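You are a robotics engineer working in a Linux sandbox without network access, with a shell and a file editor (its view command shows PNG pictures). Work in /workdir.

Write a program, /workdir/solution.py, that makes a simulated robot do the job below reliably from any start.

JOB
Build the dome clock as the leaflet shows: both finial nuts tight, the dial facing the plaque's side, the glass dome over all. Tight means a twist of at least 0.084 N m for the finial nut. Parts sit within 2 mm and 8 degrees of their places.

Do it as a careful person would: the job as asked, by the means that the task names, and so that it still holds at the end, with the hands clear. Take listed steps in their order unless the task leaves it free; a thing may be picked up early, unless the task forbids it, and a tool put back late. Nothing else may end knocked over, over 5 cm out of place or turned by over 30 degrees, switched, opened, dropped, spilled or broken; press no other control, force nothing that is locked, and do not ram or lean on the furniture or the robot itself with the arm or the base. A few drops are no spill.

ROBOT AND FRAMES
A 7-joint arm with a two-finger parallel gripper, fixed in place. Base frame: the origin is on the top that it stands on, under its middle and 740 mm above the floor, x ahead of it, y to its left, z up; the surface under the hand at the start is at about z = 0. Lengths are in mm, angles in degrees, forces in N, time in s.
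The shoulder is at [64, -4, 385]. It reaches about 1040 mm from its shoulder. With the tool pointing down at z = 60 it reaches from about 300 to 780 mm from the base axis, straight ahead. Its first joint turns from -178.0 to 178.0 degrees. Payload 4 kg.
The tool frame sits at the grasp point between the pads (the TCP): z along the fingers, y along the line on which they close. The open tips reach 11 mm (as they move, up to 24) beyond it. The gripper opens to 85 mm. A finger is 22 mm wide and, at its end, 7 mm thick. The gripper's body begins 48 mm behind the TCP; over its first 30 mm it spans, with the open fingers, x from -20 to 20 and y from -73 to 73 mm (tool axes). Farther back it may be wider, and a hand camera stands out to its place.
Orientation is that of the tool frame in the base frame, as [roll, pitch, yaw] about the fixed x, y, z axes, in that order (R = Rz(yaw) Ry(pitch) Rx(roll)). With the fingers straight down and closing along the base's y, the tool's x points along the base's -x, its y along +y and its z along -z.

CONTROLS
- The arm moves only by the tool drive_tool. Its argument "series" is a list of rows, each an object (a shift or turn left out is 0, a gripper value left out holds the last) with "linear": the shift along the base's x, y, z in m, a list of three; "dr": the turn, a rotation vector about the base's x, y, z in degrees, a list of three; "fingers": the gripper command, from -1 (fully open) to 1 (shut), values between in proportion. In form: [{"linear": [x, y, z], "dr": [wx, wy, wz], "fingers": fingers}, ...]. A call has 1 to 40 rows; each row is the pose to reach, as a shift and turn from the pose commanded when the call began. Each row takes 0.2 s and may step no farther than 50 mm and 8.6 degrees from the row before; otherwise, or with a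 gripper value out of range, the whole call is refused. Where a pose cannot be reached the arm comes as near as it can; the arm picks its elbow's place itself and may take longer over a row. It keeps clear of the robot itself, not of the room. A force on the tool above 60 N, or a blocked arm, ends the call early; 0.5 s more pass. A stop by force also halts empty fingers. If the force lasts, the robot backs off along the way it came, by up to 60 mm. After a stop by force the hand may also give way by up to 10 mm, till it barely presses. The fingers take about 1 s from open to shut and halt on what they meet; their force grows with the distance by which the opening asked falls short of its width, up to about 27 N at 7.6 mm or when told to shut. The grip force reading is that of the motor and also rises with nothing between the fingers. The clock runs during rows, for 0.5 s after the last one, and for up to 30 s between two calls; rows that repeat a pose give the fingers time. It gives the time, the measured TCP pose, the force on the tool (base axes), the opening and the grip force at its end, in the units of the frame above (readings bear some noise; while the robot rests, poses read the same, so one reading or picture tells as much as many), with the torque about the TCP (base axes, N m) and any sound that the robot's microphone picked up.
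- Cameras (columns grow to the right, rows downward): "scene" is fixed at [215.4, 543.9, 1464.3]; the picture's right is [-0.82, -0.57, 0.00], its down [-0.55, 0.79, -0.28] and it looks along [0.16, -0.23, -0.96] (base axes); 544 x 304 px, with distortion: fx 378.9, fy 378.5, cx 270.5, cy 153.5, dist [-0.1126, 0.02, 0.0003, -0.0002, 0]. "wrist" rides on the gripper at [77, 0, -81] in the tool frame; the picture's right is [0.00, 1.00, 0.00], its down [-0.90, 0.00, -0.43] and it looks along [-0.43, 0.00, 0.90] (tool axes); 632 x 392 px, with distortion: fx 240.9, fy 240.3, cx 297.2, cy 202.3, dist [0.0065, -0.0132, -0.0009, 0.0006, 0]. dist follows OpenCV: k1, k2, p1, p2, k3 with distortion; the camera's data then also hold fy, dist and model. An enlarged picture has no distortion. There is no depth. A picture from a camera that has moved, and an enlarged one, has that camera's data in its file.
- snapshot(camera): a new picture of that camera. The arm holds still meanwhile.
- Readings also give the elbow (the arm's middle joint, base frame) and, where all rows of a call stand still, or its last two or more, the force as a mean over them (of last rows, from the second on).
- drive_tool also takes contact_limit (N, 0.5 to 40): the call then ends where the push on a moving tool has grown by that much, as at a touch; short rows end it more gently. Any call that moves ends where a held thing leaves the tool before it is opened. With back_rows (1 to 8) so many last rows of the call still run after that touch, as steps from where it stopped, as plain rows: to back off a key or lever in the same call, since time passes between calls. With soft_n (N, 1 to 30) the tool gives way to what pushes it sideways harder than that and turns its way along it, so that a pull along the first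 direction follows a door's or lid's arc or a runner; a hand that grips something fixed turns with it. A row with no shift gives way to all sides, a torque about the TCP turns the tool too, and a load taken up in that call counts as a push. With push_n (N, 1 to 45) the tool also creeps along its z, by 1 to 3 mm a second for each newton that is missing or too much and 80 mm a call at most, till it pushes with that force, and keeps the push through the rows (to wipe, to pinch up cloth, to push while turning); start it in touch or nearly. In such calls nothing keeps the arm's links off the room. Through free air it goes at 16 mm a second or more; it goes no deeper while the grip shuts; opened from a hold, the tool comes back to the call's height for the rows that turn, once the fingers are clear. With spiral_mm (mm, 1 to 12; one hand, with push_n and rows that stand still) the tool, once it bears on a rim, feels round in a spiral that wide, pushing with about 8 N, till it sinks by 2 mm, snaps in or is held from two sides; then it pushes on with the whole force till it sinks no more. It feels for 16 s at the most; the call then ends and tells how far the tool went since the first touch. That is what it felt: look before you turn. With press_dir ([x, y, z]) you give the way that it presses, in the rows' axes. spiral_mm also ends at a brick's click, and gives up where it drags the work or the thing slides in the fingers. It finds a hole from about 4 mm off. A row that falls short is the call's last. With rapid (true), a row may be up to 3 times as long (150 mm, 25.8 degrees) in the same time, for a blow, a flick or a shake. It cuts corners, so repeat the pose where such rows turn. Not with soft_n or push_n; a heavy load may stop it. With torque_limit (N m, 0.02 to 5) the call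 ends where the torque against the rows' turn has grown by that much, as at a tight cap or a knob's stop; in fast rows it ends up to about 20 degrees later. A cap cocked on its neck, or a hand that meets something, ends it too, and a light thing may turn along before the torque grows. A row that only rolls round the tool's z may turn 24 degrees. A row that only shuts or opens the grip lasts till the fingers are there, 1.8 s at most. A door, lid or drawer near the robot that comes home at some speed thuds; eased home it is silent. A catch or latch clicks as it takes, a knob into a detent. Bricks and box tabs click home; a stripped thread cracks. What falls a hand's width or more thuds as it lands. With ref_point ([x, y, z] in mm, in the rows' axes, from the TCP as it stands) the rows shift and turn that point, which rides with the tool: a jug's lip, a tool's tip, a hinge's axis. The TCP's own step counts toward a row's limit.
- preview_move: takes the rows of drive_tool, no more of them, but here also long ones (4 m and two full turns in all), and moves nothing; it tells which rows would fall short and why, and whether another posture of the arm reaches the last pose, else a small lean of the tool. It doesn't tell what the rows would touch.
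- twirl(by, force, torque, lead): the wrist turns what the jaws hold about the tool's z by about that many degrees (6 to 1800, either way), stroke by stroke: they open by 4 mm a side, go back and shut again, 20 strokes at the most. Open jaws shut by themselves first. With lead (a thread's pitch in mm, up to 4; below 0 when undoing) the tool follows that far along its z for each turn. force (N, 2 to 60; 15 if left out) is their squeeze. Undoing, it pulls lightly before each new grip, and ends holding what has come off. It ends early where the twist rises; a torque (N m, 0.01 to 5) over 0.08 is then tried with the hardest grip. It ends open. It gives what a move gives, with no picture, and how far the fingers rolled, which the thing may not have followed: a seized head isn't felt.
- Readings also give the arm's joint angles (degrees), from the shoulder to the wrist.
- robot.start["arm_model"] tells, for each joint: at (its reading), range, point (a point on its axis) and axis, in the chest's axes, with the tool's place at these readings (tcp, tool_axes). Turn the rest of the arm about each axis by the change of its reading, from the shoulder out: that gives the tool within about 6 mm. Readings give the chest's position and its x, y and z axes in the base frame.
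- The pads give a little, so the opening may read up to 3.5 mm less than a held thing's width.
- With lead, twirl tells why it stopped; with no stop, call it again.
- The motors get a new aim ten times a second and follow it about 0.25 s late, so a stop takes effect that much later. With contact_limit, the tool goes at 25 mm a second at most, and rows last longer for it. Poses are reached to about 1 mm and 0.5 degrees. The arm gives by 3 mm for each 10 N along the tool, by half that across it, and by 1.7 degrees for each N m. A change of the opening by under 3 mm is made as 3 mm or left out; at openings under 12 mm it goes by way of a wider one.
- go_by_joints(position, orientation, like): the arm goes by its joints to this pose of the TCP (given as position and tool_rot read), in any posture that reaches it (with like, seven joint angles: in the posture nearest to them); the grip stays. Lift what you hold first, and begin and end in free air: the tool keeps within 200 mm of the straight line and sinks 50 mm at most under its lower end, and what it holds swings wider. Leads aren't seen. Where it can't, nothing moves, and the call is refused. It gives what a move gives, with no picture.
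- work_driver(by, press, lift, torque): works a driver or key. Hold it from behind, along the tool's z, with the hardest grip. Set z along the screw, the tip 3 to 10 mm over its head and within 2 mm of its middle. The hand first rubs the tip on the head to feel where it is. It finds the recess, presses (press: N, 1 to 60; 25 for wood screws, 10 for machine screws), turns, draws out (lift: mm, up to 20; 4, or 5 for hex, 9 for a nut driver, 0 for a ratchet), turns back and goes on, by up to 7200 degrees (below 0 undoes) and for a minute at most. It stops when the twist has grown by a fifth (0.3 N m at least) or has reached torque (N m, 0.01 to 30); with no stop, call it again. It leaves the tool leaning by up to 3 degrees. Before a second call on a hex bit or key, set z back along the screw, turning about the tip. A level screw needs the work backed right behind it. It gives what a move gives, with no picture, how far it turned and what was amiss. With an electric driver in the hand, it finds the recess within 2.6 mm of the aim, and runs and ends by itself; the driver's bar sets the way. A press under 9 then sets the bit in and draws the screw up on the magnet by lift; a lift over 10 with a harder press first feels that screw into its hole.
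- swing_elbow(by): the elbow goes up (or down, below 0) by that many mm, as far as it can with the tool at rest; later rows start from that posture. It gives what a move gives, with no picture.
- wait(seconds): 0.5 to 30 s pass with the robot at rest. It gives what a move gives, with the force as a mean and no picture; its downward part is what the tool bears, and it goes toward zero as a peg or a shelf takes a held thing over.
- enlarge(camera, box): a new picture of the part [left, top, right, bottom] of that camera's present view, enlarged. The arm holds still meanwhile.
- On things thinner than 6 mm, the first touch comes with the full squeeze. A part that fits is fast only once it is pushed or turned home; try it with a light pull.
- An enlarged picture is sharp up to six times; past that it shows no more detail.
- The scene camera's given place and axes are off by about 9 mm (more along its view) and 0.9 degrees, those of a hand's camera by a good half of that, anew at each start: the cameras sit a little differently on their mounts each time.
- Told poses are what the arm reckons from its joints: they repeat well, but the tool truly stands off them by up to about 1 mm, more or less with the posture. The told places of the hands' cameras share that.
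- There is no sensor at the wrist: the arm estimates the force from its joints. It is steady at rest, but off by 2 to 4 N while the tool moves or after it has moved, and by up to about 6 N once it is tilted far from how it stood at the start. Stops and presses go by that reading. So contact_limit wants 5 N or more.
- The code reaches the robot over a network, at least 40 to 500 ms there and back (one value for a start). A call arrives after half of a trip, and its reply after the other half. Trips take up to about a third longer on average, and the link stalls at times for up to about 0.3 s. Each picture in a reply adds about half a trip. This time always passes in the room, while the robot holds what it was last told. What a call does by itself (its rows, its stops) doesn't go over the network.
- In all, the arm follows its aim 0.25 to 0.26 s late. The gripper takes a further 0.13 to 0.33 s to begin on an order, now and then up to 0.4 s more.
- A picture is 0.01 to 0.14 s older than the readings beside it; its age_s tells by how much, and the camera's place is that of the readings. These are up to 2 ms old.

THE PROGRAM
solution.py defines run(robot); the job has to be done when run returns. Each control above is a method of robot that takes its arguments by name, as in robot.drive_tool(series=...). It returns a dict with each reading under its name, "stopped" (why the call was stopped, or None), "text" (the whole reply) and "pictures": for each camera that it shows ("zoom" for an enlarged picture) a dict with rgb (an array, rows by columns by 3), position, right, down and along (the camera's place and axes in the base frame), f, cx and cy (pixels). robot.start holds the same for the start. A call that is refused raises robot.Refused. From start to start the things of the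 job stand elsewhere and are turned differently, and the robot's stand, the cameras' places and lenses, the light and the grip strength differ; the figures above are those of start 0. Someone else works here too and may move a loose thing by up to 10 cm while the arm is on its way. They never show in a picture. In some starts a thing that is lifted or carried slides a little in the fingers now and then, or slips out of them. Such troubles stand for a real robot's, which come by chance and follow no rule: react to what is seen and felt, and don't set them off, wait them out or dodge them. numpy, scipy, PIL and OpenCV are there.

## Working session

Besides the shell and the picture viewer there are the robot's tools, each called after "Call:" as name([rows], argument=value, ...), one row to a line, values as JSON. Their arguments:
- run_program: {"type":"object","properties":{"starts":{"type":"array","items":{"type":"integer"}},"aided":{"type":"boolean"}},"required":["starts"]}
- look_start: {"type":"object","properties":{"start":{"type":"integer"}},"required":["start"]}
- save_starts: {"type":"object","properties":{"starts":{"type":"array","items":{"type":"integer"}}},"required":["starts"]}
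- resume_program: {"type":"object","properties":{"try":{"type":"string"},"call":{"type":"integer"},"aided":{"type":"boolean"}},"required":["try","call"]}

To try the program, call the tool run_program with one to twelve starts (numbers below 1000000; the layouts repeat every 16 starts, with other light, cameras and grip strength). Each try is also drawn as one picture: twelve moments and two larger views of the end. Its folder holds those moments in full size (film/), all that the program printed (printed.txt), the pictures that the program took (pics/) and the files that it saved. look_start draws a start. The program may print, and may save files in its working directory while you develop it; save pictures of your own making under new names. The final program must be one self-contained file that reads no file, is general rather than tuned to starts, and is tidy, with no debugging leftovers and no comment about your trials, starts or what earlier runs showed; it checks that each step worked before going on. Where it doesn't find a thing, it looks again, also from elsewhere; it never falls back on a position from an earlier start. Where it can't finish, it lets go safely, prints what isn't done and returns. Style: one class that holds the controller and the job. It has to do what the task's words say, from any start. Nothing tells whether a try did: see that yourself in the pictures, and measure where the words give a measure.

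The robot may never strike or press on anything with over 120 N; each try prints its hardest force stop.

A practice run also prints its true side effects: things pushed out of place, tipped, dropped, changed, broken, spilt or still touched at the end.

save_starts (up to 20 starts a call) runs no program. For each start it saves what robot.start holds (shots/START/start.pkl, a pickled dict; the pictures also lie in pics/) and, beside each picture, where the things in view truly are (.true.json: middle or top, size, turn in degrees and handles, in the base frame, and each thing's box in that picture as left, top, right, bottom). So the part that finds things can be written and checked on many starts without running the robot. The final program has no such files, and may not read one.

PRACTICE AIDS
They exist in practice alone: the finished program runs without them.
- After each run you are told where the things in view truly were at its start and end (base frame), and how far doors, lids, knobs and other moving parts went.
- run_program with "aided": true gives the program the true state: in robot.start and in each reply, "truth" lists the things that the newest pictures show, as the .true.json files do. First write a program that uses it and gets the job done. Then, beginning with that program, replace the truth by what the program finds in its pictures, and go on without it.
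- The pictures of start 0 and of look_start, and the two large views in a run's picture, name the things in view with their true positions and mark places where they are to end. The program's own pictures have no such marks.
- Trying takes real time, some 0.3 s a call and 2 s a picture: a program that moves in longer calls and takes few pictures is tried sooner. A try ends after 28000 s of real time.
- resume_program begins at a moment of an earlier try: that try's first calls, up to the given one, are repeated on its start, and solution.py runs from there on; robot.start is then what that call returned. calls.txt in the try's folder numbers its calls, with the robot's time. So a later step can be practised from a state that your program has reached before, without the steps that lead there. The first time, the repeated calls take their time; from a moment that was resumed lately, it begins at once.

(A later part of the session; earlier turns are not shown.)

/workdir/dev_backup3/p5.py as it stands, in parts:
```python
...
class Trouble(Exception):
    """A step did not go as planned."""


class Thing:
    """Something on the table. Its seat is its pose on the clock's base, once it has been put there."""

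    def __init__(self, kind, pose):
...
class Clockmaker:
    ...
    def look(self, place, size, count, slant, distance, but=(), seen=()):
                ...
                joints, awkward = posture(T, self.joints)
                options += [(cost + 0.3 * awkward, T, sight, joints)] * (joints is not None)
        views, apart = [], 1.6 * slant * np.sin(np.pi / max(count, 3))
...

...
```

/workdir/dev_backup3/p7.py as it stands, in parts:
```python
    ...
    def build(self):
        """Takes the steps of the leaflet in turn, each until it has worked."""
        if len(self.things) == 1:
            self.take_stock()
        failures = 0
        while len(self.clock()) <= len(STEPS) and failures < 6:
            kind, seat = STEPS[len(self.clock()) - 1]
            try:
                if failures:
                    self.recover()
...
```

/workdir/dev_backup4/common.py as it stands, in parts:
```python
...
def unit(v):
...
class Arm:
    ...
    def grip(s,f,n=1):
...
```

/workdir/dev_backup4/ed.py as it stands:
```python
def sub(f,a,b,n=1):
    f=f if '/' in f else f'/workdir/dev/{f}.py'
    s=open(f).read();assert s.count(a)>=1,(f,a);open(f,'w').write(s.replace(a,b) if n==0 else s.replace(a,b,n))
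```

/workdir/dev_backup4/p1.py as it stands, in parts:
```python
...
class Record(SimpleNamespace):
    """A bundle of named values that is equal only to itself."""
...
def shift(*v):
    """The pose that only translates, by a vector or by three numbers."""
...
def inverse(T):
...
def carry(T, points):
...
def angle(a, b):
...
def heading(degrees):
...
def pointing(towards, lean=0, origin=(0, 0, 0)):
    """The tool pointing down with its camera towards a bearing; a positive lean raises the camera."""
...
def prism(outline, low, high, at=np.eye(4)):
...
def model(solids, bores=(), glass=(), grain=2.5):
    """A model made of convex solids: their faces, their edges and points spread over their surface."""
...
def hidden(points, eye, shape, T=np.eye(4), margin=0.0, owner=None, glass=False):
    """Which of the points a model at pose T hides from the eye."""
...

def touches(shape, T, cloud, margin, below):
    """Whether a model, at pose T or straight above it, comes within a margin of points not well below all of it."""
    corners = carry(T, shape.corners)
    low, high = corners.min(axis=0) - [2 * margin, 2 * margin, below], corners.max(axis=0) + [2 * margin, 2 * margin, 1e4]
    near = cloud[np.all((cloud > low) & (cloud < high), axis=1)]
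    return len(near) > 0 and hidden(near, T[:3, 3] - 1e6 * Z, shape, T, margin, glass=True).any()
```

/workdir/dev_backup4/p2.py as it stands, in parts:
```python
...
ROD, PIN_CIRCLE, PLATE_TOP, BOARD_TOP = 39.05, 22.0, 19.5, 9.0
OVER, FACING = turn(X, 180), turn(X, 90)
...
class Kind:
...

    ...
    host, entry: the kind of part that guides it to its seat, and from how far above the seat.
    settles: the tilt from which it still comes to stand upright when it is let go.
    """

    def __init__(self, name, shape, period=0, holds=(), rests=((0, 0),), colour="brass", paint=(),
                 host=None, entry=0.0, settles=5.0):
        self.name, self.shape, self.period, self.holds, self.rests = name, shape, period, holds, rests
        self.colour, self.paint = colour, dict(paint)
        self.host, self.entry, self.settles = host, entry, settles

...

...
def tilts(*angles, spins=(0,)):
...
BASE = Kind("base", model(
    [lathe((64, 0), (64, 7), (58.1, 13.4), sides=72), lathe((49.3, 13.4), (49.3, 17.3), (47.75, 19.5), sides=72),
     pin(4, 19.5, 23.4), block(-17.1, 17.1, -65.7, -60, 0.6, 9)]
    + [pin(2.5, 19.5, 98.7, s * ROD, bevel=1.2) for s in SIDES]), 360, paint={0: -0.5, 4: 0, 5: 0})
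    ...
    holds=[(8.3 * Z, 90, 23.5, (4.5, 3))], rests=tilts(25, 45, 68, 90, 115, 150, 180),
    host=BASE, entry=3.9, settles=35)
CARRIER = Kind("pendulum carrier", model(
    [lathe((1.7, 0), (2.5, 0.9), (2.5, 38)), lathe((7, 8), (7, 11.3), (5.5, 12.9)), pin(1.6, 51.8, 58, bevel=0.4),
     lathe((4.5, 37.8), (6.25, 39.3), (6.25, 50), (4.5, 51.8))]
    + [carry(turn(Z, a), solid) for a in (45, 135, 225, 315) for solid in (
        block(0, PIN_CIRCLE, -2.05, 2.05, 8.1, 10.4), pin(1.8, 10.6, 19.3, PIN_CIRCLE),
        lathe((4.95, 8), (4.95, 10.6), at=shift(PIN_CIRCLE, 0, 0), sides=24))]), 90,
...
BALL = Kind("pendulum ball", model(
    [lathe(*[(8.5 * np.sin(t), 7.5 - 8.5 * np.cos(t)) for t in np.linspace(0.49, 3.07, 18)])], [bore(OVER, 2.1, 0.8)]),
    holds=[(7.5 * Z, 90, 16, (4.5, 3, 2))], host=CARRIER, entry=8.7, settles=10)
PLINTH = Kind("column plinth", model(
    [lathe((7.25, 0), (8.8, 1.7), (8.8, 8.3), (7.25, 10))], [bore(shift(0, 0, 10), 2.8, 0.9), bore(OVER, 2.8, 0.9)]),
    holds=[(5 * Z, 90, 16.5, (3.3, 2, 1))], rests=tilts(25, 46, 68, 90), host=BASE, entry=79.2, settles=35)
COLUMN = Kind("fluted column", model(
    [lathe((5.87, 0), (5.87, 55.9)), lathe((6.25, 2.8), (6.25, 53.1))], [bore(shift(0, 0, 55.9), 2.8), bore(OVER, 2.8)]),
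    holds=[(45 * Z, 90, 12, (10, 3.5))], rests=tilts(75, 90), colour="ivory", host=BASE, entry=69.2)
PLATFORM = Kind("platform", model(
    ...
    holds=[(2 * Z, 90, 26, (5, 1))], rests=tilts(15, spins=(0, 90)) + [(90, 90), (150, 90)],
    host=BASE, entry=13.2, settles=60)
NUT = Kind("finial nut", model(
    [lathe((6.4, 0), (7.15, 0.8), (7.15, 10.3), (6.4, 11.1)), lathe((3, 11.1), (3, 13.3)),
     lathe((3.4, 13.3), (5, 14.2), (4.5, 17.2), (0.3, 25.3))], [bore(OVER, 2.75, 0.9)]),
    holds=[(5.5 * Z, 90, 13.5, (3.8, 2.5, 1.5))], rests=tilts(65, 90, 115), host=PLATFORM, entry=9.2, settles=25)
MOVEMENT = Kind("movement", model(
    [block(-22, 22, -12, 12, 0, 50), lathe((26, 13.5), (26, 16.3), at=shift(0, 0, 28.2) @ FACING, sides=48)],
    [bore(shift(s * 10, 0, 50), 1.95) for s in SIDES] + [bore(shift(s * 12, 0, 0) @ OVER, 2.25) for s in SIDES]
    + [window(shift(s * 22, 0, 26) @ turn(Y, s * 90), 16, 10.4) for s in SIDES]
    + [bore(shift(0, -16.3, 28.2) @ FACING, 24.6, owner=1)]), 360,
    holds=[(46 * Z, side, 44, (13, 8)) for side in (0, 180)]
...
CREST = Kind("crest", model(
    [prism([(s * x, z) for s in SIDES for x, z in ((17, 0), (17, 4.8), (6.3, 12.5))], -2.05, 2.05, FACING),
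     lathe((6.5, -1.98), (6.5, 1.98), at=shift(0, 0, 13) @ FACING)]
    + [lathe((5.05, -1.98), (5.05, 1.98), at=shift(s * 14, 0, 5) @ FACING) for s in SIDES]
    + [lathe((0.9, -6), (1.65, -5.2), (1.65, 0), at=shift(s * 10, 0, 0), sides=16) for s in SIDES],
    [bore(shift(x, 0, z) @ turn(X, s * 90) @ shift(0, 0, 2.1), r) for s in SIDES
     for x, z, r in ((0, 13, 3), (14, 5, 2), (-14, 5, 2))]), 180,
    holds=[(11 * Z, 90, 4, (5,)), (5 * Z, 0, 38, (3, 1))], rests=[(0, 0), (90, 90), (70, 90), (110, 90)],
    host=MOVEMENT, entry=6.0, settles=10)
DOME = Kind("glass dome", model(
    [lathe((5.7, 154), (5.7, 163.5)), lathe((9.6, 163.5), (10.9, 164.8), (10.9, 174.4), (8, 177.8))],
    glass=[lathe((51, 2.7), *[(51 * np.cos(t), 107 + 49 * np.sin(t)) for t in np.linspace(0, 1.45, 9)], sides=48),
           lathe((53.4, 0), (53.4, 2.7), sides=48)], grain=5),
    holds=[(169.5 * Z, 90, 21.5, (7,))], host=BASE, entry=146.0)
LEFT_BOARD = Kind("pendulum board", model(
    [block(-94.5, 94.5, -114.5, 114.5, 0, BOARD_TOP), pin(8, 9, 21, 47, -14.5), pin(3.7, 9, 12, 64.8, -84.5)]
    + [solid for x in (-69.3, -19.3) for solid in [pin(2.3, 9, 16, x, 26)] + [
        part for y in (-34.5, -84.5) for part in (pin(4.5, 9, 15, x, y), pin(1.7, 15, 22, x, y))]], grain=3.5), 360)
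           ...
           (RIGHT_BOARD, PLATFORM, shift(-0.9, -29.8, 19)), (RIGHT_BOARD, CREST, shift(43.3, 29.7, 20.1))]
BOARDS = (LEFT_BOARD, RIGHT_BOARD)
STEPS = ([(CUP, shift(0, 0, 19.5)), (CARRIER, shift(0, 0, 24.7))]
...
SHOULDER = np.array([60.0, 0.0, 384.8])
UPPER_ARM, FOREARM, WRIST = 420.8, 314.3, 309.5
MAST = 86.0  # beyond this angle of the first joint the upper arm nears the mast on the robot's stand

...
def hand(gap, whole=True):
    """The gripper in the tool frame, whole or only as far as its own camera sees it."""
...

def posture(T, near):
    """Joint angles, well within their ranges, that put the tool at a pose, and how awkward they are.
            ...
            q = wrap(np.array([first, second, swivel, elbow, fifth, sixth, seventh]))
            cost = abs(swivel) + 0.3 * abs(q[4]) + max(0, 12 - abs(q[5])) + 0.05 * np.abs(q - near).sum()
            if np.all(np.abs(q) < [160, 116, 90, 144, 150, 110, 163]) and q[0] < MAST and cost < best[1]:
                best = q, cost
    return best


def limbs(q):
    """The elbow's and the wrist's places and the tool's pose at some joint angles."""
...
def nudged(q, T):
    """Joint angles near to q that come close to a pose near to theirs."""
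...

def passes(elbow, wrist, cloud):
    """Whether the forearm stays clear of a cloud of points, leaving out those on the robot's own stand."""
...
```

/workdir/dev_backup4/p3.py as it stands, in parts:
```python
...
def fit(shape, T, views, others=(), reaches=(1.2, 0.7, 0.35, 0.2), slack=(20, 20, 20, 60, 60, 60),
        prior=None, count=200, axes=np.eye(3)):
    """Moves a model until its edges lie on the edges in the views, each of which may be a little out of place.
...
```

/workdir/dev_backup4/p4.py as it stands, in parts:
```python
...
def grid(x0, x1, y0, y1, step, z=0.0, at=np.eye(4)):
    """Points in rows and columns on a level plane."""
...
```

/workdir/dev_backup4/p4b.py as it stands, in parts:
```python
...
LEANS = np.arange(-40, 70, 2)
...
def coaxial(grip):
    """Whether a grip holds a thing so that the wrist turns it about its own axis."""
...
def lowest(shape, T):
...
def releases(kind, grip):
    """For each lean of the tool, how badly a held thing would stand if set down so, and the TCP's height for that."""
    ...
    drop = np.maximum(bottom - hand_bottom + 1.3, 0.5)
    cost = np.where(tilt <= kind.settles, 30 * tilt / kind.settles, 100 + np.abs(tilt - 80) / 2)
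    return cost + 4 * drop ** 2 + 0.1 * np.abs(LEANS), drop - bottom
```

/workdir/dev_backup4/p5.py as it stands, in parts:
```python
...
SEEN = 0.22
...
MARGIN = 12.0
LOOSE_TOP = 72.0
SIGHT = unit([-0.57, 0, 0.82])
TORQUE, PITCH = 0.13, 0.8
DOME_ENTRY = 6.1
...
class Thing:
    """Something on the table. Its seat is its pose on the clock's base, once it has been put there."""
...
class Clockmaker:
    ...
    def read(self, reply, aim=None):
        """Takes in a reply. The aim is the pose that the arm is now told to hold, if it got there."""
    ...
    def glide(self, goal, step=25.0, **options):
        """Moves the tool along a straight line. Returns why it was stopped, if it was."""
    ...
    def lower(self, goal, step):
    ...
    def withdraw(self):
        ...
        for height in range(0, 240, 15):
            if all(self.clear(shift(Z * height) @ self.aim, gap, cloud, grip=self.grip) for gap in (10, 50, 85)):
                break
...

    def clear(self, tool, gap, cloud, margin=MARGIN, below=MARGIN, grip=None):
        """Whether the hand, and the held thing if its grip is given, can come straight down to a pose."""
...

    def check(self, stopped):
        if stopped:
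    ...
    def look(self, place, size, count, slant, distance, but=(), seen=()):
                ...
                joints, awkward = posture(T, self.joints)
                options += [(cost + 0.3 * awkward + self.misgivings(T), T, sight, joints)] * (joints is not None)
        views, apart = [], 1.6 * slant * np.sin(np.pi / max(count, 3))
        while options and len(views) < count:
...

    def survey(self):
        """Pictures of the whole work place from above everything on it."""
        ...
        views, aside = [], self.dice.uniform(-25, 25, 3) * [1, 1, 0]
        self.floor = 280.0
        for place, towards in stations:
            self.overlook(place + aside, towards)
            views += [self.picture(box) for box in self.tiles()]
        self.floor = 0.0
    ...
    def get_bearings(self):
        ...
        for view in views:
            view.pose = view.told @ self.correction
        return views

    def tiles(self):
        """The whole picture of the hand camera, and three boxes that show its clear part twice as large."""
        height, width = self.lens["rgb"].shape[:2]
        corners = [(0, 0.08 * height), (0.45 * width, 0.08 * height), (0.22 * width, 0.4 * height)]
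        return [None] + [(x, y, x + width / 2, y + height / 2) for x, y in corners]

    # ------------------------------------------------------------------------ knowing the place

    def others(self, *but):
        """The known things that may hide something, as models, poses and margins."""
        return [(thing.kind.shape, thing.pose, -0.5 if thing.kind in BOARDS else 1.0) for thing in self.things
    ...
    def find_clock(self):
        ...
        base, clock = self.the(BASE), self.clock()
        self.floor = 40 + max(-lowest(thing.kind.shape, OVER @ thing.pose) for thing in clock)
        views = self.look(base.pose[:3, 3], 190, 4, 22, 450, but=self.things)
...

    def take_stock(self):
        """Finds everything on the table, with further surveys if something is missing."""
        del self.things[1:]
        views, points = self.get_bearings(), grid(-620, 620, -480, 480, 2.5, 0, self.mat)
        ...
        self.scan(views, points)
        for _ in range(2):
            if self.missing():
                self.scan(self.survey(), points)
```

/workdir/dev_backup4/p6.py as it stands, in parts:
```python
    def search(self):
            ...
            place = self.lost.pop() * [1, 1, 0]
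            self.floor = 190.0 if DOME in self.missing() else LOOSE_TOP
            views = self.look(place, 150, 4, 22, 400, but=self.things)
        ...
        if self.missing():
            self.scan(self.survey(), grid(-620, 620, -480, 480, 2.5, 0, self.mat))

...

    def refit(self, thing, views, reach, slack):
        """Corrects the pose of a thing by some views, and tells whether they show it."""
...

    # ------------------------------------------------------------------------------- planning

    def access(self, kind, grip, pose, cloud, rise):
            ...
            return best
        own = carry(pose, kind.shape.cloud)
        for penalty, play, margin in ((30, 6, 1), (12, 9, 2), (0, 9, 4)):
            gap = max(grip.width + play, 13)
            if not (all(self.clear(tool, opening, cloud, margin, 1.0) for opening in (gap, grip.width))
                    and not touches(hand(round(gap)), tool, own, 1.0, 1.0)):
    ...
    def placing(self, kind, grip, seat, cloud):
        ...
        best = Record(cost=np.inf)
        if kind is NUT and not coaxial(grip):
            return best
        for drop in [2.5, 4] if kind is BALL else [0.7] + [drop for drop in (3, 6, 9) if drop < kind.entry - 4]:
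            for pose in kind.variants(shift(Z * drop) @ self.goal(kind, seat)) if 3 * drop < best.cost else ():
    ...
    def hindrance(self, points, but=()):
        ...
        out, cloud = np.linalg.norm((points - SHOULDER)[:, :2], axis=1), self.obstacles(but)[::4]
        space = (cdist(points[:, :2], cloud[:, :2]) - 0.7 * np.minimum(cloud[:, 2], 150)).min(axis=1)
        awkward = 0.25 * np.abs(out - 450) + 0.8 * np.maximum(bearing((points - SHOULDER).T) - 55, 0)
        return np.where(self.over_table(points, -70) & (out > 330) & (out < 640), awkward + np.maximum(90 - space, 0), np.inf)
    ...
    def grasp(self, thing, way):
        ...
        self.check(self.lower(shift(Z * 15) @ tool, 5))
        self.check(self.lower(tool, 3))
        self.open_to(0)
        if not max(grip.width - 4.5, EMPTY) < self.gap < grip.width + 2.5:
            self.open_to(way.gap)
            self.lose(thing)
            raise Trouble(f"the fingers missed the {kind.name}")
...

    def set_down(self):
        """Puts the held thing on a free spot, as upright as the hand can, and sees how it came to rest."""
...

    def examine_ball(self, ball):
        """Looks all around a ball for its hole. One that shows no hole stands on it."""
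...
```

```bash
cd /workdir && dev/lg 026_start100 1574 1640 "drive|go_by|==|fit|TROUBLE|recog" 170 | head -70; dev/lg 026_start100 1748 1772 "drive|go_by|==|fit|TROUBLE|recog" 170
```

```text
[1574] recognise [1564 1568 1574] crest [ 315.13 -184.22 2.78] tilt 91 share 0.50
[1574] == assemble crest cpu 400
[1574] == pick crest [ 308.38 -183.97 2 ] tilt 91 c215 pitch-90 hold[-5. 0. 21.94] gap47 lean-1/0 cpu 401
[1575] . drive 1 [302 -140 108] [179 0 104] F [-1 -1 -2] g 47 q [-32 35 -2 138 7 7 129]
[1576] . go_by 0 [309 -162 81] [-179 0 53] F [0 0 -2] g 47 q [-33 41 -1 134 9 5 77]
[1577] . go_by 0 [313 -183 49] [-180 0 -2] F [-1 -1 -1] g 47 q [-36 47 0 131 13 3 21]
[1578] . drive 3 [314 -183 49] [180 0 -2] F [-1 -1 -1] g 47 q [-36 47 0 131 13 3 21]
[1579] . drive 3 [314 -183 64] [180 0 -2] F [0 -1 -3] g 47 q [-36 44 -1 131 13 5 21]
[1580] . drive 4 [311 -229 65] [180 0 -2] F [0 -2 -3] g 47 q [-44 45 -3 126 15 10 25]
[1582] . drive 4 [312 -184 65] [180 0 -2] F [0 -1 -2] g 47 q [-36 44 -1 132 13 5 21]
[1583] . drive 3 [313 -184 49] [180 0 -2] F [0 -3 -1] g 47 q [-36 47 0 131 13 3 21]
[1584] fit refit crest [1581 1584] d [-0.52 -0.39 -0.44] w [-0 0.55 0.24] share 0.57 len 178
[1585] . drive 5 L7} [313 -184 39] [179 1 -2] F [0 -0 -0] g 47 q [-34 49 1 131 13 2 20]
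[1586] . drive 7 L7} [313 -184 24] [179 1 -2] F [1 -0 -1] g 47 q [-34 51 2 131 12 -1 20]
[1587] . drive 1 [313 -184 24] [179 1 -1] F [1 -2 -0] g 37 q [-34 51 2 131 13 -1 20]
[1588] . drive 8 [313 -183 46] [179 1 -1] F [-0 -1 -1] g 37 q [-34 47 1 131 13 3 20]
[1589] fit settle crest [1589] d [0.21 0.92 0.41] w [-0.03 0.49 0.04] share 0.59 len 165
[1589] == set_down cpu 401
[1590] . drive 3 [313 -183 51] [179 1 -1] F [0 -1 -2] g 37 q [-35 46 0 131 13 3 20]
[1591] . go_by 0 [305 -299 40] [-175 1 37] F [0 -1 -2] g 37 q [-50 51 0 113 4 21 84]
[1592] . go_by 0 [278 -405 50] [179 -10 80] F [-2 -1 -2] g 37 q [-66 55 -1 95 -8 39 152]
[1593] . drive 3 [278 -405 41] [179 -9 80] F [-0 0 -0] g 37 q [-66 56 -1 95 -8 38 152]
[1594] . drive 10 L7} [278 -405 26] [179 -10 80] F [-0 -0 -0] g 37 q [-67 58 -1 94 -8 36 152]
[1595] . drive 1 [278 -405 26] [179 -10 80] F [-0 -0 -0] g 51 q [-67 58 -1 94 -8 36 152]
[1596] . drive 8 [278 -405 51] [179 -10 80] F [0 -0 -4] g 51 q [-67 55 -1 95 -7 39 152]
[1597] . drive 1 [278 -405 51] [179 -10 80] F [0 -1 -4] g 85 q [-67 55 -1 95 -7 39 152]
[1598] . go_by 0 [280 -354 108] [-180 0 89] F [-0 0 -1] g 85 q [-58 41 1 112 -1 26 150]
[1599] . drive 3 [280 -354 108] [-180 -0 89] F [-0 0 -1] g 85 q [-58 42 1 112 -1 26 150]
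[1601] . go_by 0 [300 -389 108] [-179 0 29] F [1 -0 -3] g 85 q [-58 44 1 104 -1 32 89]
[1602] . go_by 0 [320 -423 108] [180 0 -30] F [-1 -0 -2] g 85 q [-58 47 0 96 0 37 28]
[1603] . drive 3 [319 -423 108] [180 0 -30] F [-1 -0 -2] g 85 q [-58 47 0 96 0 37 28]
[1605] . go_by 0 [279 -424 108] [179 0 -90] F [1 -1 -1] g 85 q [-62 46 1 100 -2 34 -26]
[1606] . go_by 0 [240 -422 108] [-179 0 -150] F [-0 -0 -1] g 85 q [-66 44 2 104 -3 32 -80]
[1607] . drive 3 [240 -422 108] [-179 0 -150] F [-1 -0 -1] g 85 q [-66 44 2 104 -3 32 -80]
[1608] recognise [1600 1604 1608] crest [ 278.87 -399.95 2.59] tilt 89 share 0.53
[1608] == pick crest [ 277.63 -406.59 2.52] tilt 89 c208 pitch90 hold[ 5. 0. 21.94] gap47 lean-1/0 cpu 406
[1609] . drive 1 [240 -422 108] [-179 0 -150] F [-0 -0 -1] g 47 q [-66 44 2 104 -3 32 -80]
[1610] . go_by 0 [278 -401 49] [179 0 -100] F [-1 -0 -3] g 47 q [-61 52 1 104 -2 25 -38]
[1611] . drive 3 [278 -401 49] [179 0 -100] F [-1 -0 -3] g 47 q [-61 52 1 104 -2 25 -38]
[1612] . drive 3 [278 -402 64] [179 0 -100] F [-0 -2 -1] g 47 q [-61 50 1 104 -2 27 -37]
[1613] . drive 4 [234 -393 65] [179 0 -100] F [0 -0 -3] g 47 q [-66 48 0 109 -1 23 -33]
[1615] . drive 4 [278 -401 64] [179 0 -100] F [-0 -0 -2] g 47 q [-61 50 1 104 -2 27 -37]
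[1616] . drive 3 [278 -401 49] [179 0 -100] F [-0 -0 -1] g 47 q [-61 52 1 104 -3 25 -36]
[1617] fit refit crest [1614 1617] d [-0.45 0.55 -0.61] w [0.97 0 0.19] share 0.58 len 194
[1618] . drive 5 L7} [278 -401 38] [179 1 -100] F [0 -2 -1] g 47 q [-61 53 1 103 -3 25 -36]
[1619] . drive 8 L7} [278 -401 23] [179 1 -100] F [-1 -1 -0] g 47 q [-61 55 1 103 -3 24 -36]
[1620] . drive 1 [278 -402 23] [179 1 -100] F [-1 -0 -0] g 37 q [-61 55 1 102 -3 24 -36]
[1621] . drive 8 [277 -401 46] [179 1 -100] F [-0 -1 -3] g 37 q [-61 52 1 103 -3 26 -36]
[1622] fit settle crest [1622] d [0.46 0.49 0 ] w [ 0 0.43 -0.13] share 0.55 len 167
[1622] == set_down cpu 407
[1623] . go_by 0 [322 -364 40] [-180 9 -60] F [-0 -2 -2] g 37 q [-55 56 0 95 -2 39 -4]
[1624] . drive 3 [322 -364 40] [-180 9 -60] F [-0 -2 -2] g 37 q [-55 56 0 95 -2 39 -4]
[1625] . drive 10 L7} [323 -365 33] [180 9 -59] F [-0 -1 -2] g 24 q [-55 57 0 94 -1 38 -4] STOP row 5: the held thing left the tool
[1626] . drive 6 L7} [323 -365 28] [-180 9 -59] F [-0 -0 -0] g 0 q [-55 58 0 94 -2 38 -4] STOP row 6: touch
[1626] !! TROUBLE in set_down the crest slipped out of the fingers
[1626] !! TROUBLE in assemble the crest slipped out of the fingers
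[1626] == recover cpu 408
[1627] . drive 3 [323 -365 42] [-180 9 -59] F [-0 -1 -3] g 0 q [-55 56 0 94 -2 40 -4]
[1627] == search cpu 408
[1628] . drive 1 [323 -365 42] [-180 9 -59] F [-0 -1 -3] g 85 q [-55 56 0 94 -2 40 -4]
[1629] . drive 5 [323 -365 101] [-180 9 -59] F [0 -0 -3] g 85 q [-55 49 0 95 -2 46 -4]
[1630] . go_by 0 [320 -467 270] [-179 -10 -89] F [1 -0 -1] g 85 q [-58 32 0 91 7 49 -36]
[1631] . drive 3 [320 -467 269] [-179 -10 -89] F [1 -0 -1] g 85 q [-58 32 0 91 7 49 -36]
[1633] . go_by 0 [268 -429 268] [-179 -8 -127] F [-0 -1 -2] g 85 q [-58 28 2 96 8 52 -72]
[1634] . go_by 0 [217 -388 269] [179 -10 -164] F [0 -1 -3] g 85 q [-59 25 3 102 10 55 -109]
[1635] . drive 3 [217 -388 269] [180 -10 -164] F [0 -2 -3] g 85 q [-59 25 3 102 10 55 -109]
[1637] . go_by 0 [288 -375 265] [177 -2 -103] F [-0 -2 -1] g 85 q [-56 26 0 100 4 54 -50]
[1638] . go_by 0 [354 -358 265] [-177 -1 -46] F [-1 0 -2] g 85 q [-52 28 1 97 -4 53 9]
[1639] . go_by 0 [422 -332 269] [-179 -10 15] F [-0 -2 -3] g 85 q [-49 29 0 95 -11 52 70]
[1640] . drive 3 [422 -332 269] [-179 -10 15] F [-0 -2 -4] g 85 q [-49 29 0 95 -11 52 70]
[1749] . drive 4 [318 -365 64] [180 -1 114] F [0 -0 -1] g 47 q [-67 51 -18 105 29 29 144]
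[1750] . drive 3 [317 -365 49] [180 -1 114] F [0 -1 -1] g 47 q [-66 53 -17 105 30 27 143]
[1751] fit refit crest [1748 1751] d [ 0.84 0.03 -0.45] w [-1 -0.53 0.11] share 0.54 len 166
[1752] . drive 5 L7} [318 -365 39] [-179 0 114] F [-0 -1 -2] g 47 q [-64 54 -15 106 31 24 142]
[1753] . drive 7 L7} [318 -365 24] [-179 0 114] F [0 -0 -1] g 47 q [-64 56 -14 106 32 22 141]
[1754] . drive 1 [318 -364 24] [-179 0 114] F [0 -0 -1] g 37 q [-64 56 -14 106 32 22 141]
[1755] . drive 8 [318 -364 45] [-179 0 114] F [-0 -2 -4] g 37 q [-65 53 -15 106 31 24 142]
[1756] fit settle crest [1756] d [-0.01 0.15 -0.01] w [-0.05 0.16 0.04] share 0.53 len 151
[1756] == set_down cpu 425
[1757] . go_by 0 [360 -326 40] [179 -10 100] F [0 -0 -2] g 37 q [-52 55 -2 97 -5 36 156]
[1758] . drive 3 [360 -326 40] [179 -10 100] F [-0 -0 -1] g 37 q [-52 55 -2 97 -5 36 156]
[1759] . drive 10 L7} [360 -325 25] [179 -10 100] F [0 -0 -1] g 37 q [-52 57 -2 97 -5 35 156]
[1760] . drive 1 [360 -325 25] [179 -10 100] F [-0 -0 -1] g 51 q [-52 57 -2 97 -5 35 156]
[1761] . drive 8 [360 -326 51] [179 -10 100] F [-0 -0 -3] g 51 q [-53 54 -3 98 -5 37 155]
[1762] . drive 1 [360 -326 50] [179 -10 100] F [-1 -0 -3] g 85 q [-53 54 -3 98 -5 37 155]
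[1763] . go_by 0 [347 -275 108] [-180 0 104] F [0 -1 -1] g 85 q [-44 40 0 116 -1 24 150]
[1764] . drive 3 [347 -275 108] [-180 -0 104] F [0 -1 -1] g 85 q [-44 40 0 116 -1 24 150]
[1766] . go_by 0 [377 -304 107] [-179 0 45] F [-1 -0 -3] g 85 q [-43 43 2 108 -2 29 91]
[1767] . go_by 0 [404 -332 108] [179 0 -15] F [-0 0 -2] g 85 q [-44 46 1 100 -1 34 30]
[1768] . drive 3 [404 -332 108] [179 0 -15] F [-0 1 -2] g 85 q [-44 46 1 100 -1 34 30]
[1770] . go_by 0 [365 -354 103] [-176 3 -67] F [-0 0 -2] g 85 q [-51 47 1 100 -8 37 -8]
[1771] . go_by 0 [329 -374 98] [179 10 -119] F [-0 1 -0] g 85 q [-59 48 2 98 -15 40 -47]
[1772] . drive 3 [329 -374 98] [179 10 -119] F [-0 1 -1] g 85 q [-59 48 2 98 -15 40 -47]
```

```bash
cd /workdir && cat > dev/e27.py <<'E'
exec(open('/workdir/dev/ed.py').read())
def between(f,a,b,new):
    p=f'/workdir/dev/{f}.py';s=open(p).read();i=s.index(a);j=s.index(b,i);open(p,'w').write(s[:i]+new+s[j:])
# ---- p1
sub('p1','''    """A step did not go as planned."""
''','''    """A step did not go as planned."""


class NoWay(Trouble):
    """The arm has no clear way to a pose."""
''')
between('p1','''
def touches(''','''    return len(near)''','''def touches(shape, T, cloud, margin, below):
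    """Whether a model, at pose T or straight above it, comes within a margin of points not well below all of it."""
    corners = carry(T, shape.corners)
    low, high = corners.min(axis=0), corners.max(axis=0)
    near = cloud[cloud[:, 2] > low[2] - below]
    for axis in (0, 1):
        near = near[(near[:, axis] > low[axis] - 2 * margin) & (near[:, axis] < high[axis] + 2 * margin)]
''')
sub('p1','''T, margin, glass=True).any()
''','''T, margin, glass=True).any()

''')
# ---- p2
sub('p2','''MAST = 86.0  # beyond''','''RANGES = np.array([160, 116, 90, 144, 150, 110, 163])
MAST = 86.0  # beyond''')
sub('p2','''def posture(T, near):''','''TIPS = model([prism([(s * x, z) for s in SIDES for x, z in ((10.9, -26.4), (10.9, 7.4), (8.4, 10.9))], k * a, k * b, FACING)
              for k in SIDES for a, b in ((42.6, 44.1), (44.1, 49.2))], grain=50)  # of the wide open fingers


def excess(q):
    """By how much joint angles go beyond each of the limits within which the arm moves with ease."""
    return np.r_[np.abs(q) - RANGES, q[0] - MAST, 15 - q[3]]


def posture(T, near):''')
sub('p2','''            cost = abs(swivel) + 0.3 * abs(q[4]) + max(0, 12 - abs(q[5])) + 0.05 * np.abs(q - near).sum()
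            if np.all(np.abs(q) < [160, 116, 90, 144, 150, 110, 163]) and q[0] < MAST and cost < best[1]:
                best = q, cost
    return best
''','''            cost = abs(swivel) + 0.3 * abs(q[4]) + max(0, 12 - abs(q[5])) + 0.05 * np.abs(q - near).sum()
            if cost < best[1] and excess(q).max() < 0:
                best = q, cost
    return best[0], best[1] + 3 * max(0, elbow - 128)
''')
sub('p2','''def passes(elbow''','''def legs(start, end):
    """The joint angles that part a move into legs which are short and hardly sag."""
    for count in range(int(np.abs(end - start).max() / 70) + 1, 10):
        joints = np.linspace(start, end, 2 * count + 1)
        heights = np.array([limbs(q)[2][2, 3] for q in joints])
        if np.all(heights[1::2] > np.minimum(heights[:-1:2], heights[2::2]) - 30):
            break
    return joints[2::2]


def passes(elbow''')
# ---- p5
sub('p5','LOOSE_TOP = 72.0','LOOSE_TOP, ALL_TOP = 84.0, 292.0')
sub('p5','TORQUE, PITCH = 0.13, 0.8','TORQUES, STROKE, PITCH = [0.125] * 17 + [0.105] * 13, 150, 0.8')
sub('p5','self.floor = 280.0','self.floor = ALL_TOP',0)
sub('p5','''cloud, grip=self.grip) for gap in (10, 50, 85)):''','''cloud, grip=self.grip, leeway=np.inf) for gap in (10, 50, 85)):''')
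between('p5','''    def clear(self''','''    def check(self''','''    def bodies(self, tool, gap, grip):
        """The model, the pose and the corners of the hand, and of the held thing if its grip is given."""
        bodies = [(hand(round(gap)), tool)] + ([(self.held.kind.shape, tool @ grip.hold)] if grip else [])
        return [(shape, T, carry(T, shape.corners)) for shape, T in bodies]

    def overstep(self, corners):
        """How far some points stick out of the room that the hand may use."""
        local = carry(inverse(self.mat), corners)[:, :2]
        off_table = np.maximum(self.table[0] - local, local - self.table[1]).max() - 100
        near_arm = np.minimum(85 - np.linalg.norm((corners - SHOULDER)[:, :2], axis=1), corners[:, 2] - 90).max()
        return max(off_table, near_arm, local[:, 1].max() - self.wall, self.floor - corners[:, 2].min())

    def clear(self, tool, gap, cloud, margin=MARGIN, below=MARGIN, grip=None, leeway=0.0):
        """Whether the hand, and the held thing if its grip is given, can come straight down to a pose."""
        return not any(np.any(corners[:, 2] - below < self.support(corners, 2)) or self.overstep(corners) > leeway
                       or touches(shape, T, cloud, margin, below) for shape, T, corners in self.bodies(tool, gap, grip))

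    def stand_off(self, T, cloud):
        """Where to rise from a pose or to come down to it: at the pose itself or, close to the robot, farther out."""
        out = (T[:3, 3] - SHOULDER) * [1, 1, 0]
        for _ in range(int(190 - np.linalg.norm(out)) // 10 if T[2, 3] < 150 else 0):
            farther = shift(10 * unit(out) + 4 * Z) @ T
            if not self.clear(farther, self.gap, cloud, 1, 1, self.grip, np.inf):
                break
            T = farther
        return T

    def station(self, joints, tool):
        """A pose that the arm may pass on its way, with the joint angles there."""
        overstep = max(self.overstep(corners) for _, _, corners in self.bodies(tool, self.gap, self.grip))
        return Record(joints=joints, tool=tool, overstep=overstep)

    def lifts(self, T, joints, cloud):
        """The clear stations straight above a pose, as high as the arm rises with ease."""
        stations, allowed = [], np.maximum(excess(joints) + 2, -3)
        for height in np.arange(0, max(520 - T[2, 3], 1), 25):
            above = shift(Z * height) @ T
            joints, previous = nudged(joints, above), joints
            strain = np.max(excess(joints) - allowed)
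            awkward = strain > 0 or np.abs(joints - previous).max() > 25 or joints[5] * previous[5] < 25
            if strain > 8 or awkward and stations and stations[-1].overstep <= 0:
                break
            if self.clear(above, self.gap, cloud, grip=self.grip, leeway=np.inf):
                stations.append(self.station(joints, above))
        least = min((station.overstep for station in stations), default=0)
        return [station for station in stations if station.overstep <= max(least + 3, 0)]

    def passage(self, a, b, cloud, margin=MARGIN):
        """Whether the arm stays clear while its joints go straight from one station to another."""
        leeway = max(a.overstep, b.overstep, -5) + 5
        count = np.abs(b.joints - a.joints).max() / 3 + np.linalg.norm(b.tool[:3, 3] - a.tool[:3, 3]) / 12
        for share in np.arange(1, count + 2) * 0.618034 % 1:
            elbow, wrist, tool = limbs(a.joints + share * (b.joints - a.joints))
            if not (self.clear(tool, self.gap, cloud, margin, margin, self.grip, leeway) and passes(elbow, wrist, cloud)):
                return False
        return True

    def direct(self, ups, downs, cloud):
        """The lowest pair of stations, one out of each of two lists, with a clear passage between them."""
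        for level in sorted(station.tool[2, 3] for station in ups + downs):
            pair = [next((s for s in stations if s.tool[2, 3] >= level), stations[-1]) for stations in (ups, downs)]
            if self.passage(*pair, cloud):
                return pair

    def detour(self, ups, downs, cloud):
        """A clear way from one of some stations to one of some others, by stations picked at random."""
        def apart(a, b):
            return np.linalg.norm(a.joints - b.joints)

        vias = []
        for first, second, elbow, lean, last in self.dice.uniform([-120, -20, 45, -15, -160], [80, 45, 125, 50, 160], (250, 5)):
            joints = np.array([first, second, 0, elbow, 0, 180 - second - elbow - lean, last])
            tool = limbs(joints)[2]
            if excess(joints).max() < 0 and self.clear(tool, self.gap, cloud, grip=self.grip):
                vias.append(self.station(joints, tool))
        trees = [[[station] for station in stations[::-3]] for stations in (ups, downs)]
        for via in sorted(vias, key=lambda via: apart(via, ups[-1]) + apart(via, downs[-1])):
            links = [next((way + [via] for way in sorted(tree, key=lambda way: apart(way[-1], via))[:4]
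                           if self.passage(way[-1], via, cloud)), None) for tree in trees]
            if all(links):
                return links[0] + links[1][-2::-1]
            for tree, link in zip(trees, links):
                tree += [link] if link else []

    def follow(self, start, way, cloud):
        """Rises by way of a pose to the first of some stations and passes the others. Tells whether the arm complied."""
        for T in (start, way[0].tool):
            stopped = np.linalg.norm(T[:3, 3] - self.aim[:3, 3]) > 1.5 and self.glide(T)
            if stopped:
                self.check("force" in stopped and stopped)
                return False
        way = [self.station(nudged(self.joints, self.aim), self.aim)] + way[1:]
        if not self.passage(way[0], way[1], cloud, MARGIN - 4):
            return False
        for joints in np.concatenate([legs(a.joints, b.joints) for a, b in zip(way, way[1:])]):
            tool = limbs(joints)[2]
            orientation = Rotation.from_matrix(tool[:3, :3]).as_euler("xyz", degrees=True)
            try:
                reply = self.robot.go_by_joints(position=tool[:3, 3].tolist(), orientation=orientation.tolist(),
                                                like=joints.tolist())
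            except self.robot.Refused:
                return False
            self.check(self.read(reply, tool))
        return True

    def travel(self, goal):
        """Goes up, across and down to a pose, clear of everything that is known."""
        cloud = self.obstacles()
        end = self.stand_off(goal, cloud)
        for setbacks in range(6):
            start, joints = self.stand_off(self.aim, cloud), posture(end, self.joints)[0]
            ups = self.lifts(start, self.joints, cloud)[:1 if setbacks % 2 else None]
            downs = [] if joints is None else self.lifts(end, joints, cloud)
            way = ups and downs and (setbacks < 2 and self.direct(ups, downs, cloud) or self.detour(ups, downs, cloud))
            if way and self.follow(start, way, cloud):
                for T in [goal] if end is goal else [end, goal]:
                    self.check(self.glide(T))
                return
            if not way and not setbacks % 2:
                break
        self.shunned.append(goal)
        raise NoWay("there is no clear way for the arm")

    def reach(self, goal):
        """Travels to a pose if there is a clear way to it, and tells whether there was."""
        try:
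            self.travel(goal)
        except NoWay:
            return False
        return True

''')
between('p5','''        views, apart = [], 1.6''','''    def survey(self''','''        views, apart, failures = [], 1.6 * slant * np.sin(np.pi / max(count, 3)), 0
        while options and len(views) < count and failures < 8:
            sights = [place - view.pose[:3, 3] for view in [*seen, *views]]
            options.sort(key=lambda o: -o[0] - 0.03 * np.abs(o[3] - self.joints).sum() - self.misgivings(o[1])
                         - sum(max(0.0, apart - angle(o[2], sight)) for sight in sights))
            while options:
                _, T, _, _ = options.pop()
                eye = carry(T, self.mount[:3, 3])
                if (self.clear(T, self.gap, cloud, grip=self.grip)
                        and not any(hidden(target, eye, shape, at).sum() > 1 for shape, at, _ in others)):
                    if self.reach(T):
                        views.append(self.close_up(place, size))
                    else:
                        failures += 1
                    break
        return views

    def overlook(self, place, towards, height=340):
        """Takes the hand high over a place, or as near to that as it comes with ease. Tells whether it got there."""
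        out = (np.asarray(place) - SHOULDER) * [1, 1, 0]
        place = SHOULDER * [1, 1, 0] + unit(out) * np.clip(np.linalg.norm(out), 310, 620) + Z * height
        poses = [pointing(towards + extra, 0, place) for extra in (0, 15, -15, 30, -30)]
        poses.sort(key=lambda T: posture(T, self.joints)[1] + angle(T[:3, 0], heading(towards)) / 2)
        return any(self.reach(T) for T in poses)

''')
sub('p5','options += [(cost + 0.3 * awkward + self.misgivings(T), T, sight, joints)]','options += [(cost + 0.3 * awkward, T, sight, joints)]')
sub('p5','''            self.overlook(place + aside, towards)
            views += [self.picture(box) for box in self.tiles()]''','''            if self.overlook(place + aside, towards):
                views += [self.picture(box) for box in self.tiles()]''')
sub('p5','''            view.pose = view.told @ self.correction
        return views
''','''            view.pose = view.told @ self.correction
        self.sight_fingers(views[6::4])
        return views

    def sight_fingers(self, views):
        """Refines the hand camera's calibration by where some views show the wide open fingers."""
        camera = self.mount @ self.correction
        fits = [fit(TIPS, np.eye(4), [Record(rgb=view.rgb, f=view.f, centre=view.centre, pose=camera, blockers=[])],
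                    (), (2, 1.2, 0.7, 0.35, 0.2), (3, 3, 3, 0.01, 0.01, 0.01), count=400) for view in views]
        offsets = [T[:3, 3] * [1, 0, 1] for T, share, _ in fits if share > 0.4]
        if len(offsets) > 2:
            self.correction = inverse(self.mount) @ shift(-np.median(offsets, axis=0)) @ camera
''')
sub('p5','self.floor = 40 + max(','self.floor = 50 + max(')
between('p5','''        del self.things[1:]''','''        for _ in range(2):
            if self.missing()''','''        if len(self.things) == 1:
            views = self.get_bearings()
            self.find_leaflet(views)
            self.find_base(views, self.whole_table())
            self.find_boards(views)
            self.scan(views, self.whole_table())
''')
sub('p5','''                self.scan(self.survey(), points)''','''                self.scan(self.survey(), self.whole_table())''')
sub('p5','''    def take_stock(self):''','''    def whole_table(self):
        return grid(-620, 620, -480, 480, 2.5, 0, self.mat)

    def take_stock(self):''')
# ---- p6
sub('p6','self.floor = 190.0 if','self.floor = 200.0 if')
sub('p6','self.scan(self.survey(), grid(-620, 620, -480, 480, 2.5, 0, self.mat))','self.scan(self.survey(), self.whole_table())')
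between('p6','''    def refit(self''','''    # ------------------------------------------------------------------------------- planning''','''    def refit(self, thing, views, reach, slack, enough=SEEN):
        """Corrects the pose of a thing by some views, and tells whether they show it."""
        slack = (*slack[:5], slack[5] if thing.kind.period else 0.01)
        others = self.others(thing) + ([(self.held.kind.shape, self.tool @ self.grip.hold, 1.0)] if self.held else [])

        def settle(T):
            return fit(thing.kind.shape, T, views, others, np.geomspace(reach, 0.2, 5), slack)

        pose, share, length = settle(thing.pose)
        if share < 0.4 and reach >= 2:
            rivals = [settle(shift(1.3 * reach * heading(degrees)) @ thing.pose) for degrees in range(0, 360, 45)]
            rival = max(rivals, key=lambda result: result[1] * result[2])
            if rival[1] > max(0.3, share + 0.08):
                pose, share, length = rival
        seen = share > enough and length > 10
        if seen:
            self.note(thing, pose)
        return seen

''')
sub('p6','''        own = carry(pose, kind.shape.cloud)
''','''        own = carry(pose, kind.shape.cloud)
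        if kind is NUT and pose[2, 3] > 80:
            awkward += abs(joints[6] - STROKE / 2)
''')
sub('p6','''        if kind is NUT and not coaxial(grip):
            return best
        for drop in [2.5, 4] if kind is BALL else [0.7] + [drop for drop in (3, 6, 9) if drop < kind.entry - 4]:''','''        if kind is NUT and not coaxial(grip) or angle(grip.hold[:3, 2], -Z) > 62:
            return best
        for drop in kind.drops:''')
sub('p6','''        space = (cdist(points[:, :2], cloud[:, :2]) - 0.7 * np.minimum(cloud[:, 2], 150)).min(axis=1)
''','''        space = np.min([(cdist(points[:, :2], part[:, :2]) - 0.7 * np.minimum(part[:, 2], 150)).min(axis=1)
                        for part in np.array_split(cloud, 40)], axis=0)
''')
sub('p6','''        self.check(self.lower(tool, 3))
        self.open_to(0)
''','''        self.check(self.lower(tool, 3))
        if lowest(hand(round(grip.width)), tool) - self.support(thing.pose[:3, 3]) < 2.5 and kind is CREST:
            self.check(self.glide(shift(-2.5 * Z) @ tool, 1))
        self.open_to(0)
''')
sub('p2','''    settles: the tilt''','''    drops: from how high above its seat it may be let go.
    settles: the tilt''')
sub('p2','''host=None, entry=0.0, settles=5.0):''','''host=None, entry=0.0, drops=(0.7, 3), settles=5.0):''')
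sub('p2','''self.host, self.entry, self.settles = host, entry, settles''','''self.host, self.entry, self.drops, self.settles = host, entry, drops, settles''')
sub('p2','host=BASE, entry=3.9, settles=35','host=BASE, entry=3.9, drops=[0.7], settles=35')
sub('p2','host=CARRIER, entry=8.7, settles=10','host=CARRIER, entry=8.7, drops=(2.5, 4), settles=10')
sub('p2','rests=tilts(25, 46, 68, 90), host=BASE, entry=79.2, settles=35','rests=tilts(25, 46, 68, 90),\n    host=BASE, entry=79.2, drops=(0.7, 3, 6, 9), settles=35')
sub('p2','colour="ivory", host=BASE, entry=69.2)','colour="ivory", host=BASE, entry=69.2, drops=(0.7, 3, 6, 9))')
sub('p2','host=BASE, entry=13.2, settles=60','host=BASE, entry=13.2, drops=(0.7, 3, 6, 9), settles=60')
sub('p2','(5 * Z, 0, 38, (3, 1))], rests','(5 * Z, 0, 38, (3.5, 1))], rests')
sub('p2','host=MOVEMENT, entry=6.0, settles=10)','host=MOVEMENT, entry=6.0, drops=(0.7, 3, 3.9, 4.6), settles=0)')
sub('p2','''BOARDS = (''','''PEDESTAL = np.array([47, -14.5, 21 - BOARD_TOP])  # the widest post of the pendulum board, and its height
BOARDS = (''')
sub('p4b','''    cost = np.where(tilt <= kind.settles, 30 * tilt / kind.settles, 100 + np.abs(tilt - 80) / 2)
''','''    cost = np.where(tilt < kind.settles, 30 * tilt / max(kind.settles, 1), 100 + np.abs(tilt - 80) / 2)
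    if kind is CREST:
        cost = 100 + 3 * np.abs(tilt - 90)
''')
between('p6','''    def set_down(self''','''    def examine_ball''','''    def resting_place(self):
        """The best way to put the held thing on a free spot, as upright as the hand can.

        A crest that is held flat goes on a post instead, where the hand can take it at a slant.
        """
        kind, cloud = self.held.kind, self.obstacles()
        flat = kind is CREST and self.grip.width > 30
        spots = [carry(self.the(LEFT_BOARD).pose, PEDESTAL)] if flat else self.free_spots()[:40:3]
        costs, heights = releases(kind, self.grip)
        best = Record(cost=np.inf)
        for i in np.argsort(costs)[:3 if flat else 30]:
            for rank, spot in enumerate(spots):
                for towards in range(0, 360, 20) if costs[i] + 4 * rank < best.cost - 15 else ():
                    pose = pointing(towards, LEANS[i], Z * (heights[i] + self.support(spot))) @ self.grip.hold
                    pose = shift(spot - carry(pose, kind.shape.middle) * [1, 1, 0]) @ pose
                    way = self.access(kind, self.grip, pose, cloud, 50)
                    way.cost, way.spot = way.cost + costs[i] + 4 * rank, spot
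                    if flat and way.cost < best.cost:
                        way.cost += self.choose_grip(Thing(kind, pose), lambda grip: 3 * abs(grip.pitch), lambda *_: 0).cost
                    best = min(best, way, key=lambda way: way.cost)
        if best.cost == np.inf:
            raise Trouble(f"there is no place to set the {kind.name} down")
        return best

    def set_down(self):
        """Sets the held thing down and sees how it came to rest."""
        thing, kind, way = self.held, self.held.kind, self.resting_place()
        self.travel(shift(Z * 15) @ way.tool)
        if self.lower(way.tool, 2) and self.tool[2, 3] > way.tool[2, 3] + 6:
            raise Trouble(f"something is in the way of the {kind.name}")
        self.let_go(way.gap + 4)
        self.withdraw()
        self.open_to(85)
        if kind is not DOME:
            self.things.remove(thing)
            self.floor = MARGIN + 2 * kind.shape.radius
            thing = self.identify(way.spot, [kind], 8 + 1.3 * kind.shape.radius)
            self.floor = 0.0
        if thing:
            thing.staged = True
        else:
            self.lost.append(way.spot)
            self.search()

''')
E
python3 dev/e27.py && grep -n "floor" dev/p5.py dev/p6.py dev/p7.py
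```

```text
dev/p5.py:37:        self.floor = 0.0
dev/p5.py:117:        return max(off_table, near_arm, local[:, 1].max() - self.wall, self.floor - corners[:, 2].min())
dev/p5.py:312:        self.floor = ALL_TOP
dev/p5.py:316:        self.floor = 0.0
dev/p5.py:321:        self.floor = ALL_TOP
dev/p5.py:447:        self.floor = 50 + max(-lowest(thing.kind.shape, OVER @ thing.pose) for thing in clock)
dev/p5.py:449:        self.floor = 0.0
dev/p5.py:485:        self.floor = LOOSE_TOP
dev/p5.py:494:        self.floor = 0.0
dev/p6.py:8:            self.floor = 200.0 if DOME in self.missing() else LOOSE_TOP
dev/p6.py:239:            self.floor = MARGIN + 2 * kind.shape.radius
dev/p6.py:241:            self.floor = 0.0
dev/p7.py:129:        self.floor = 0.0
```

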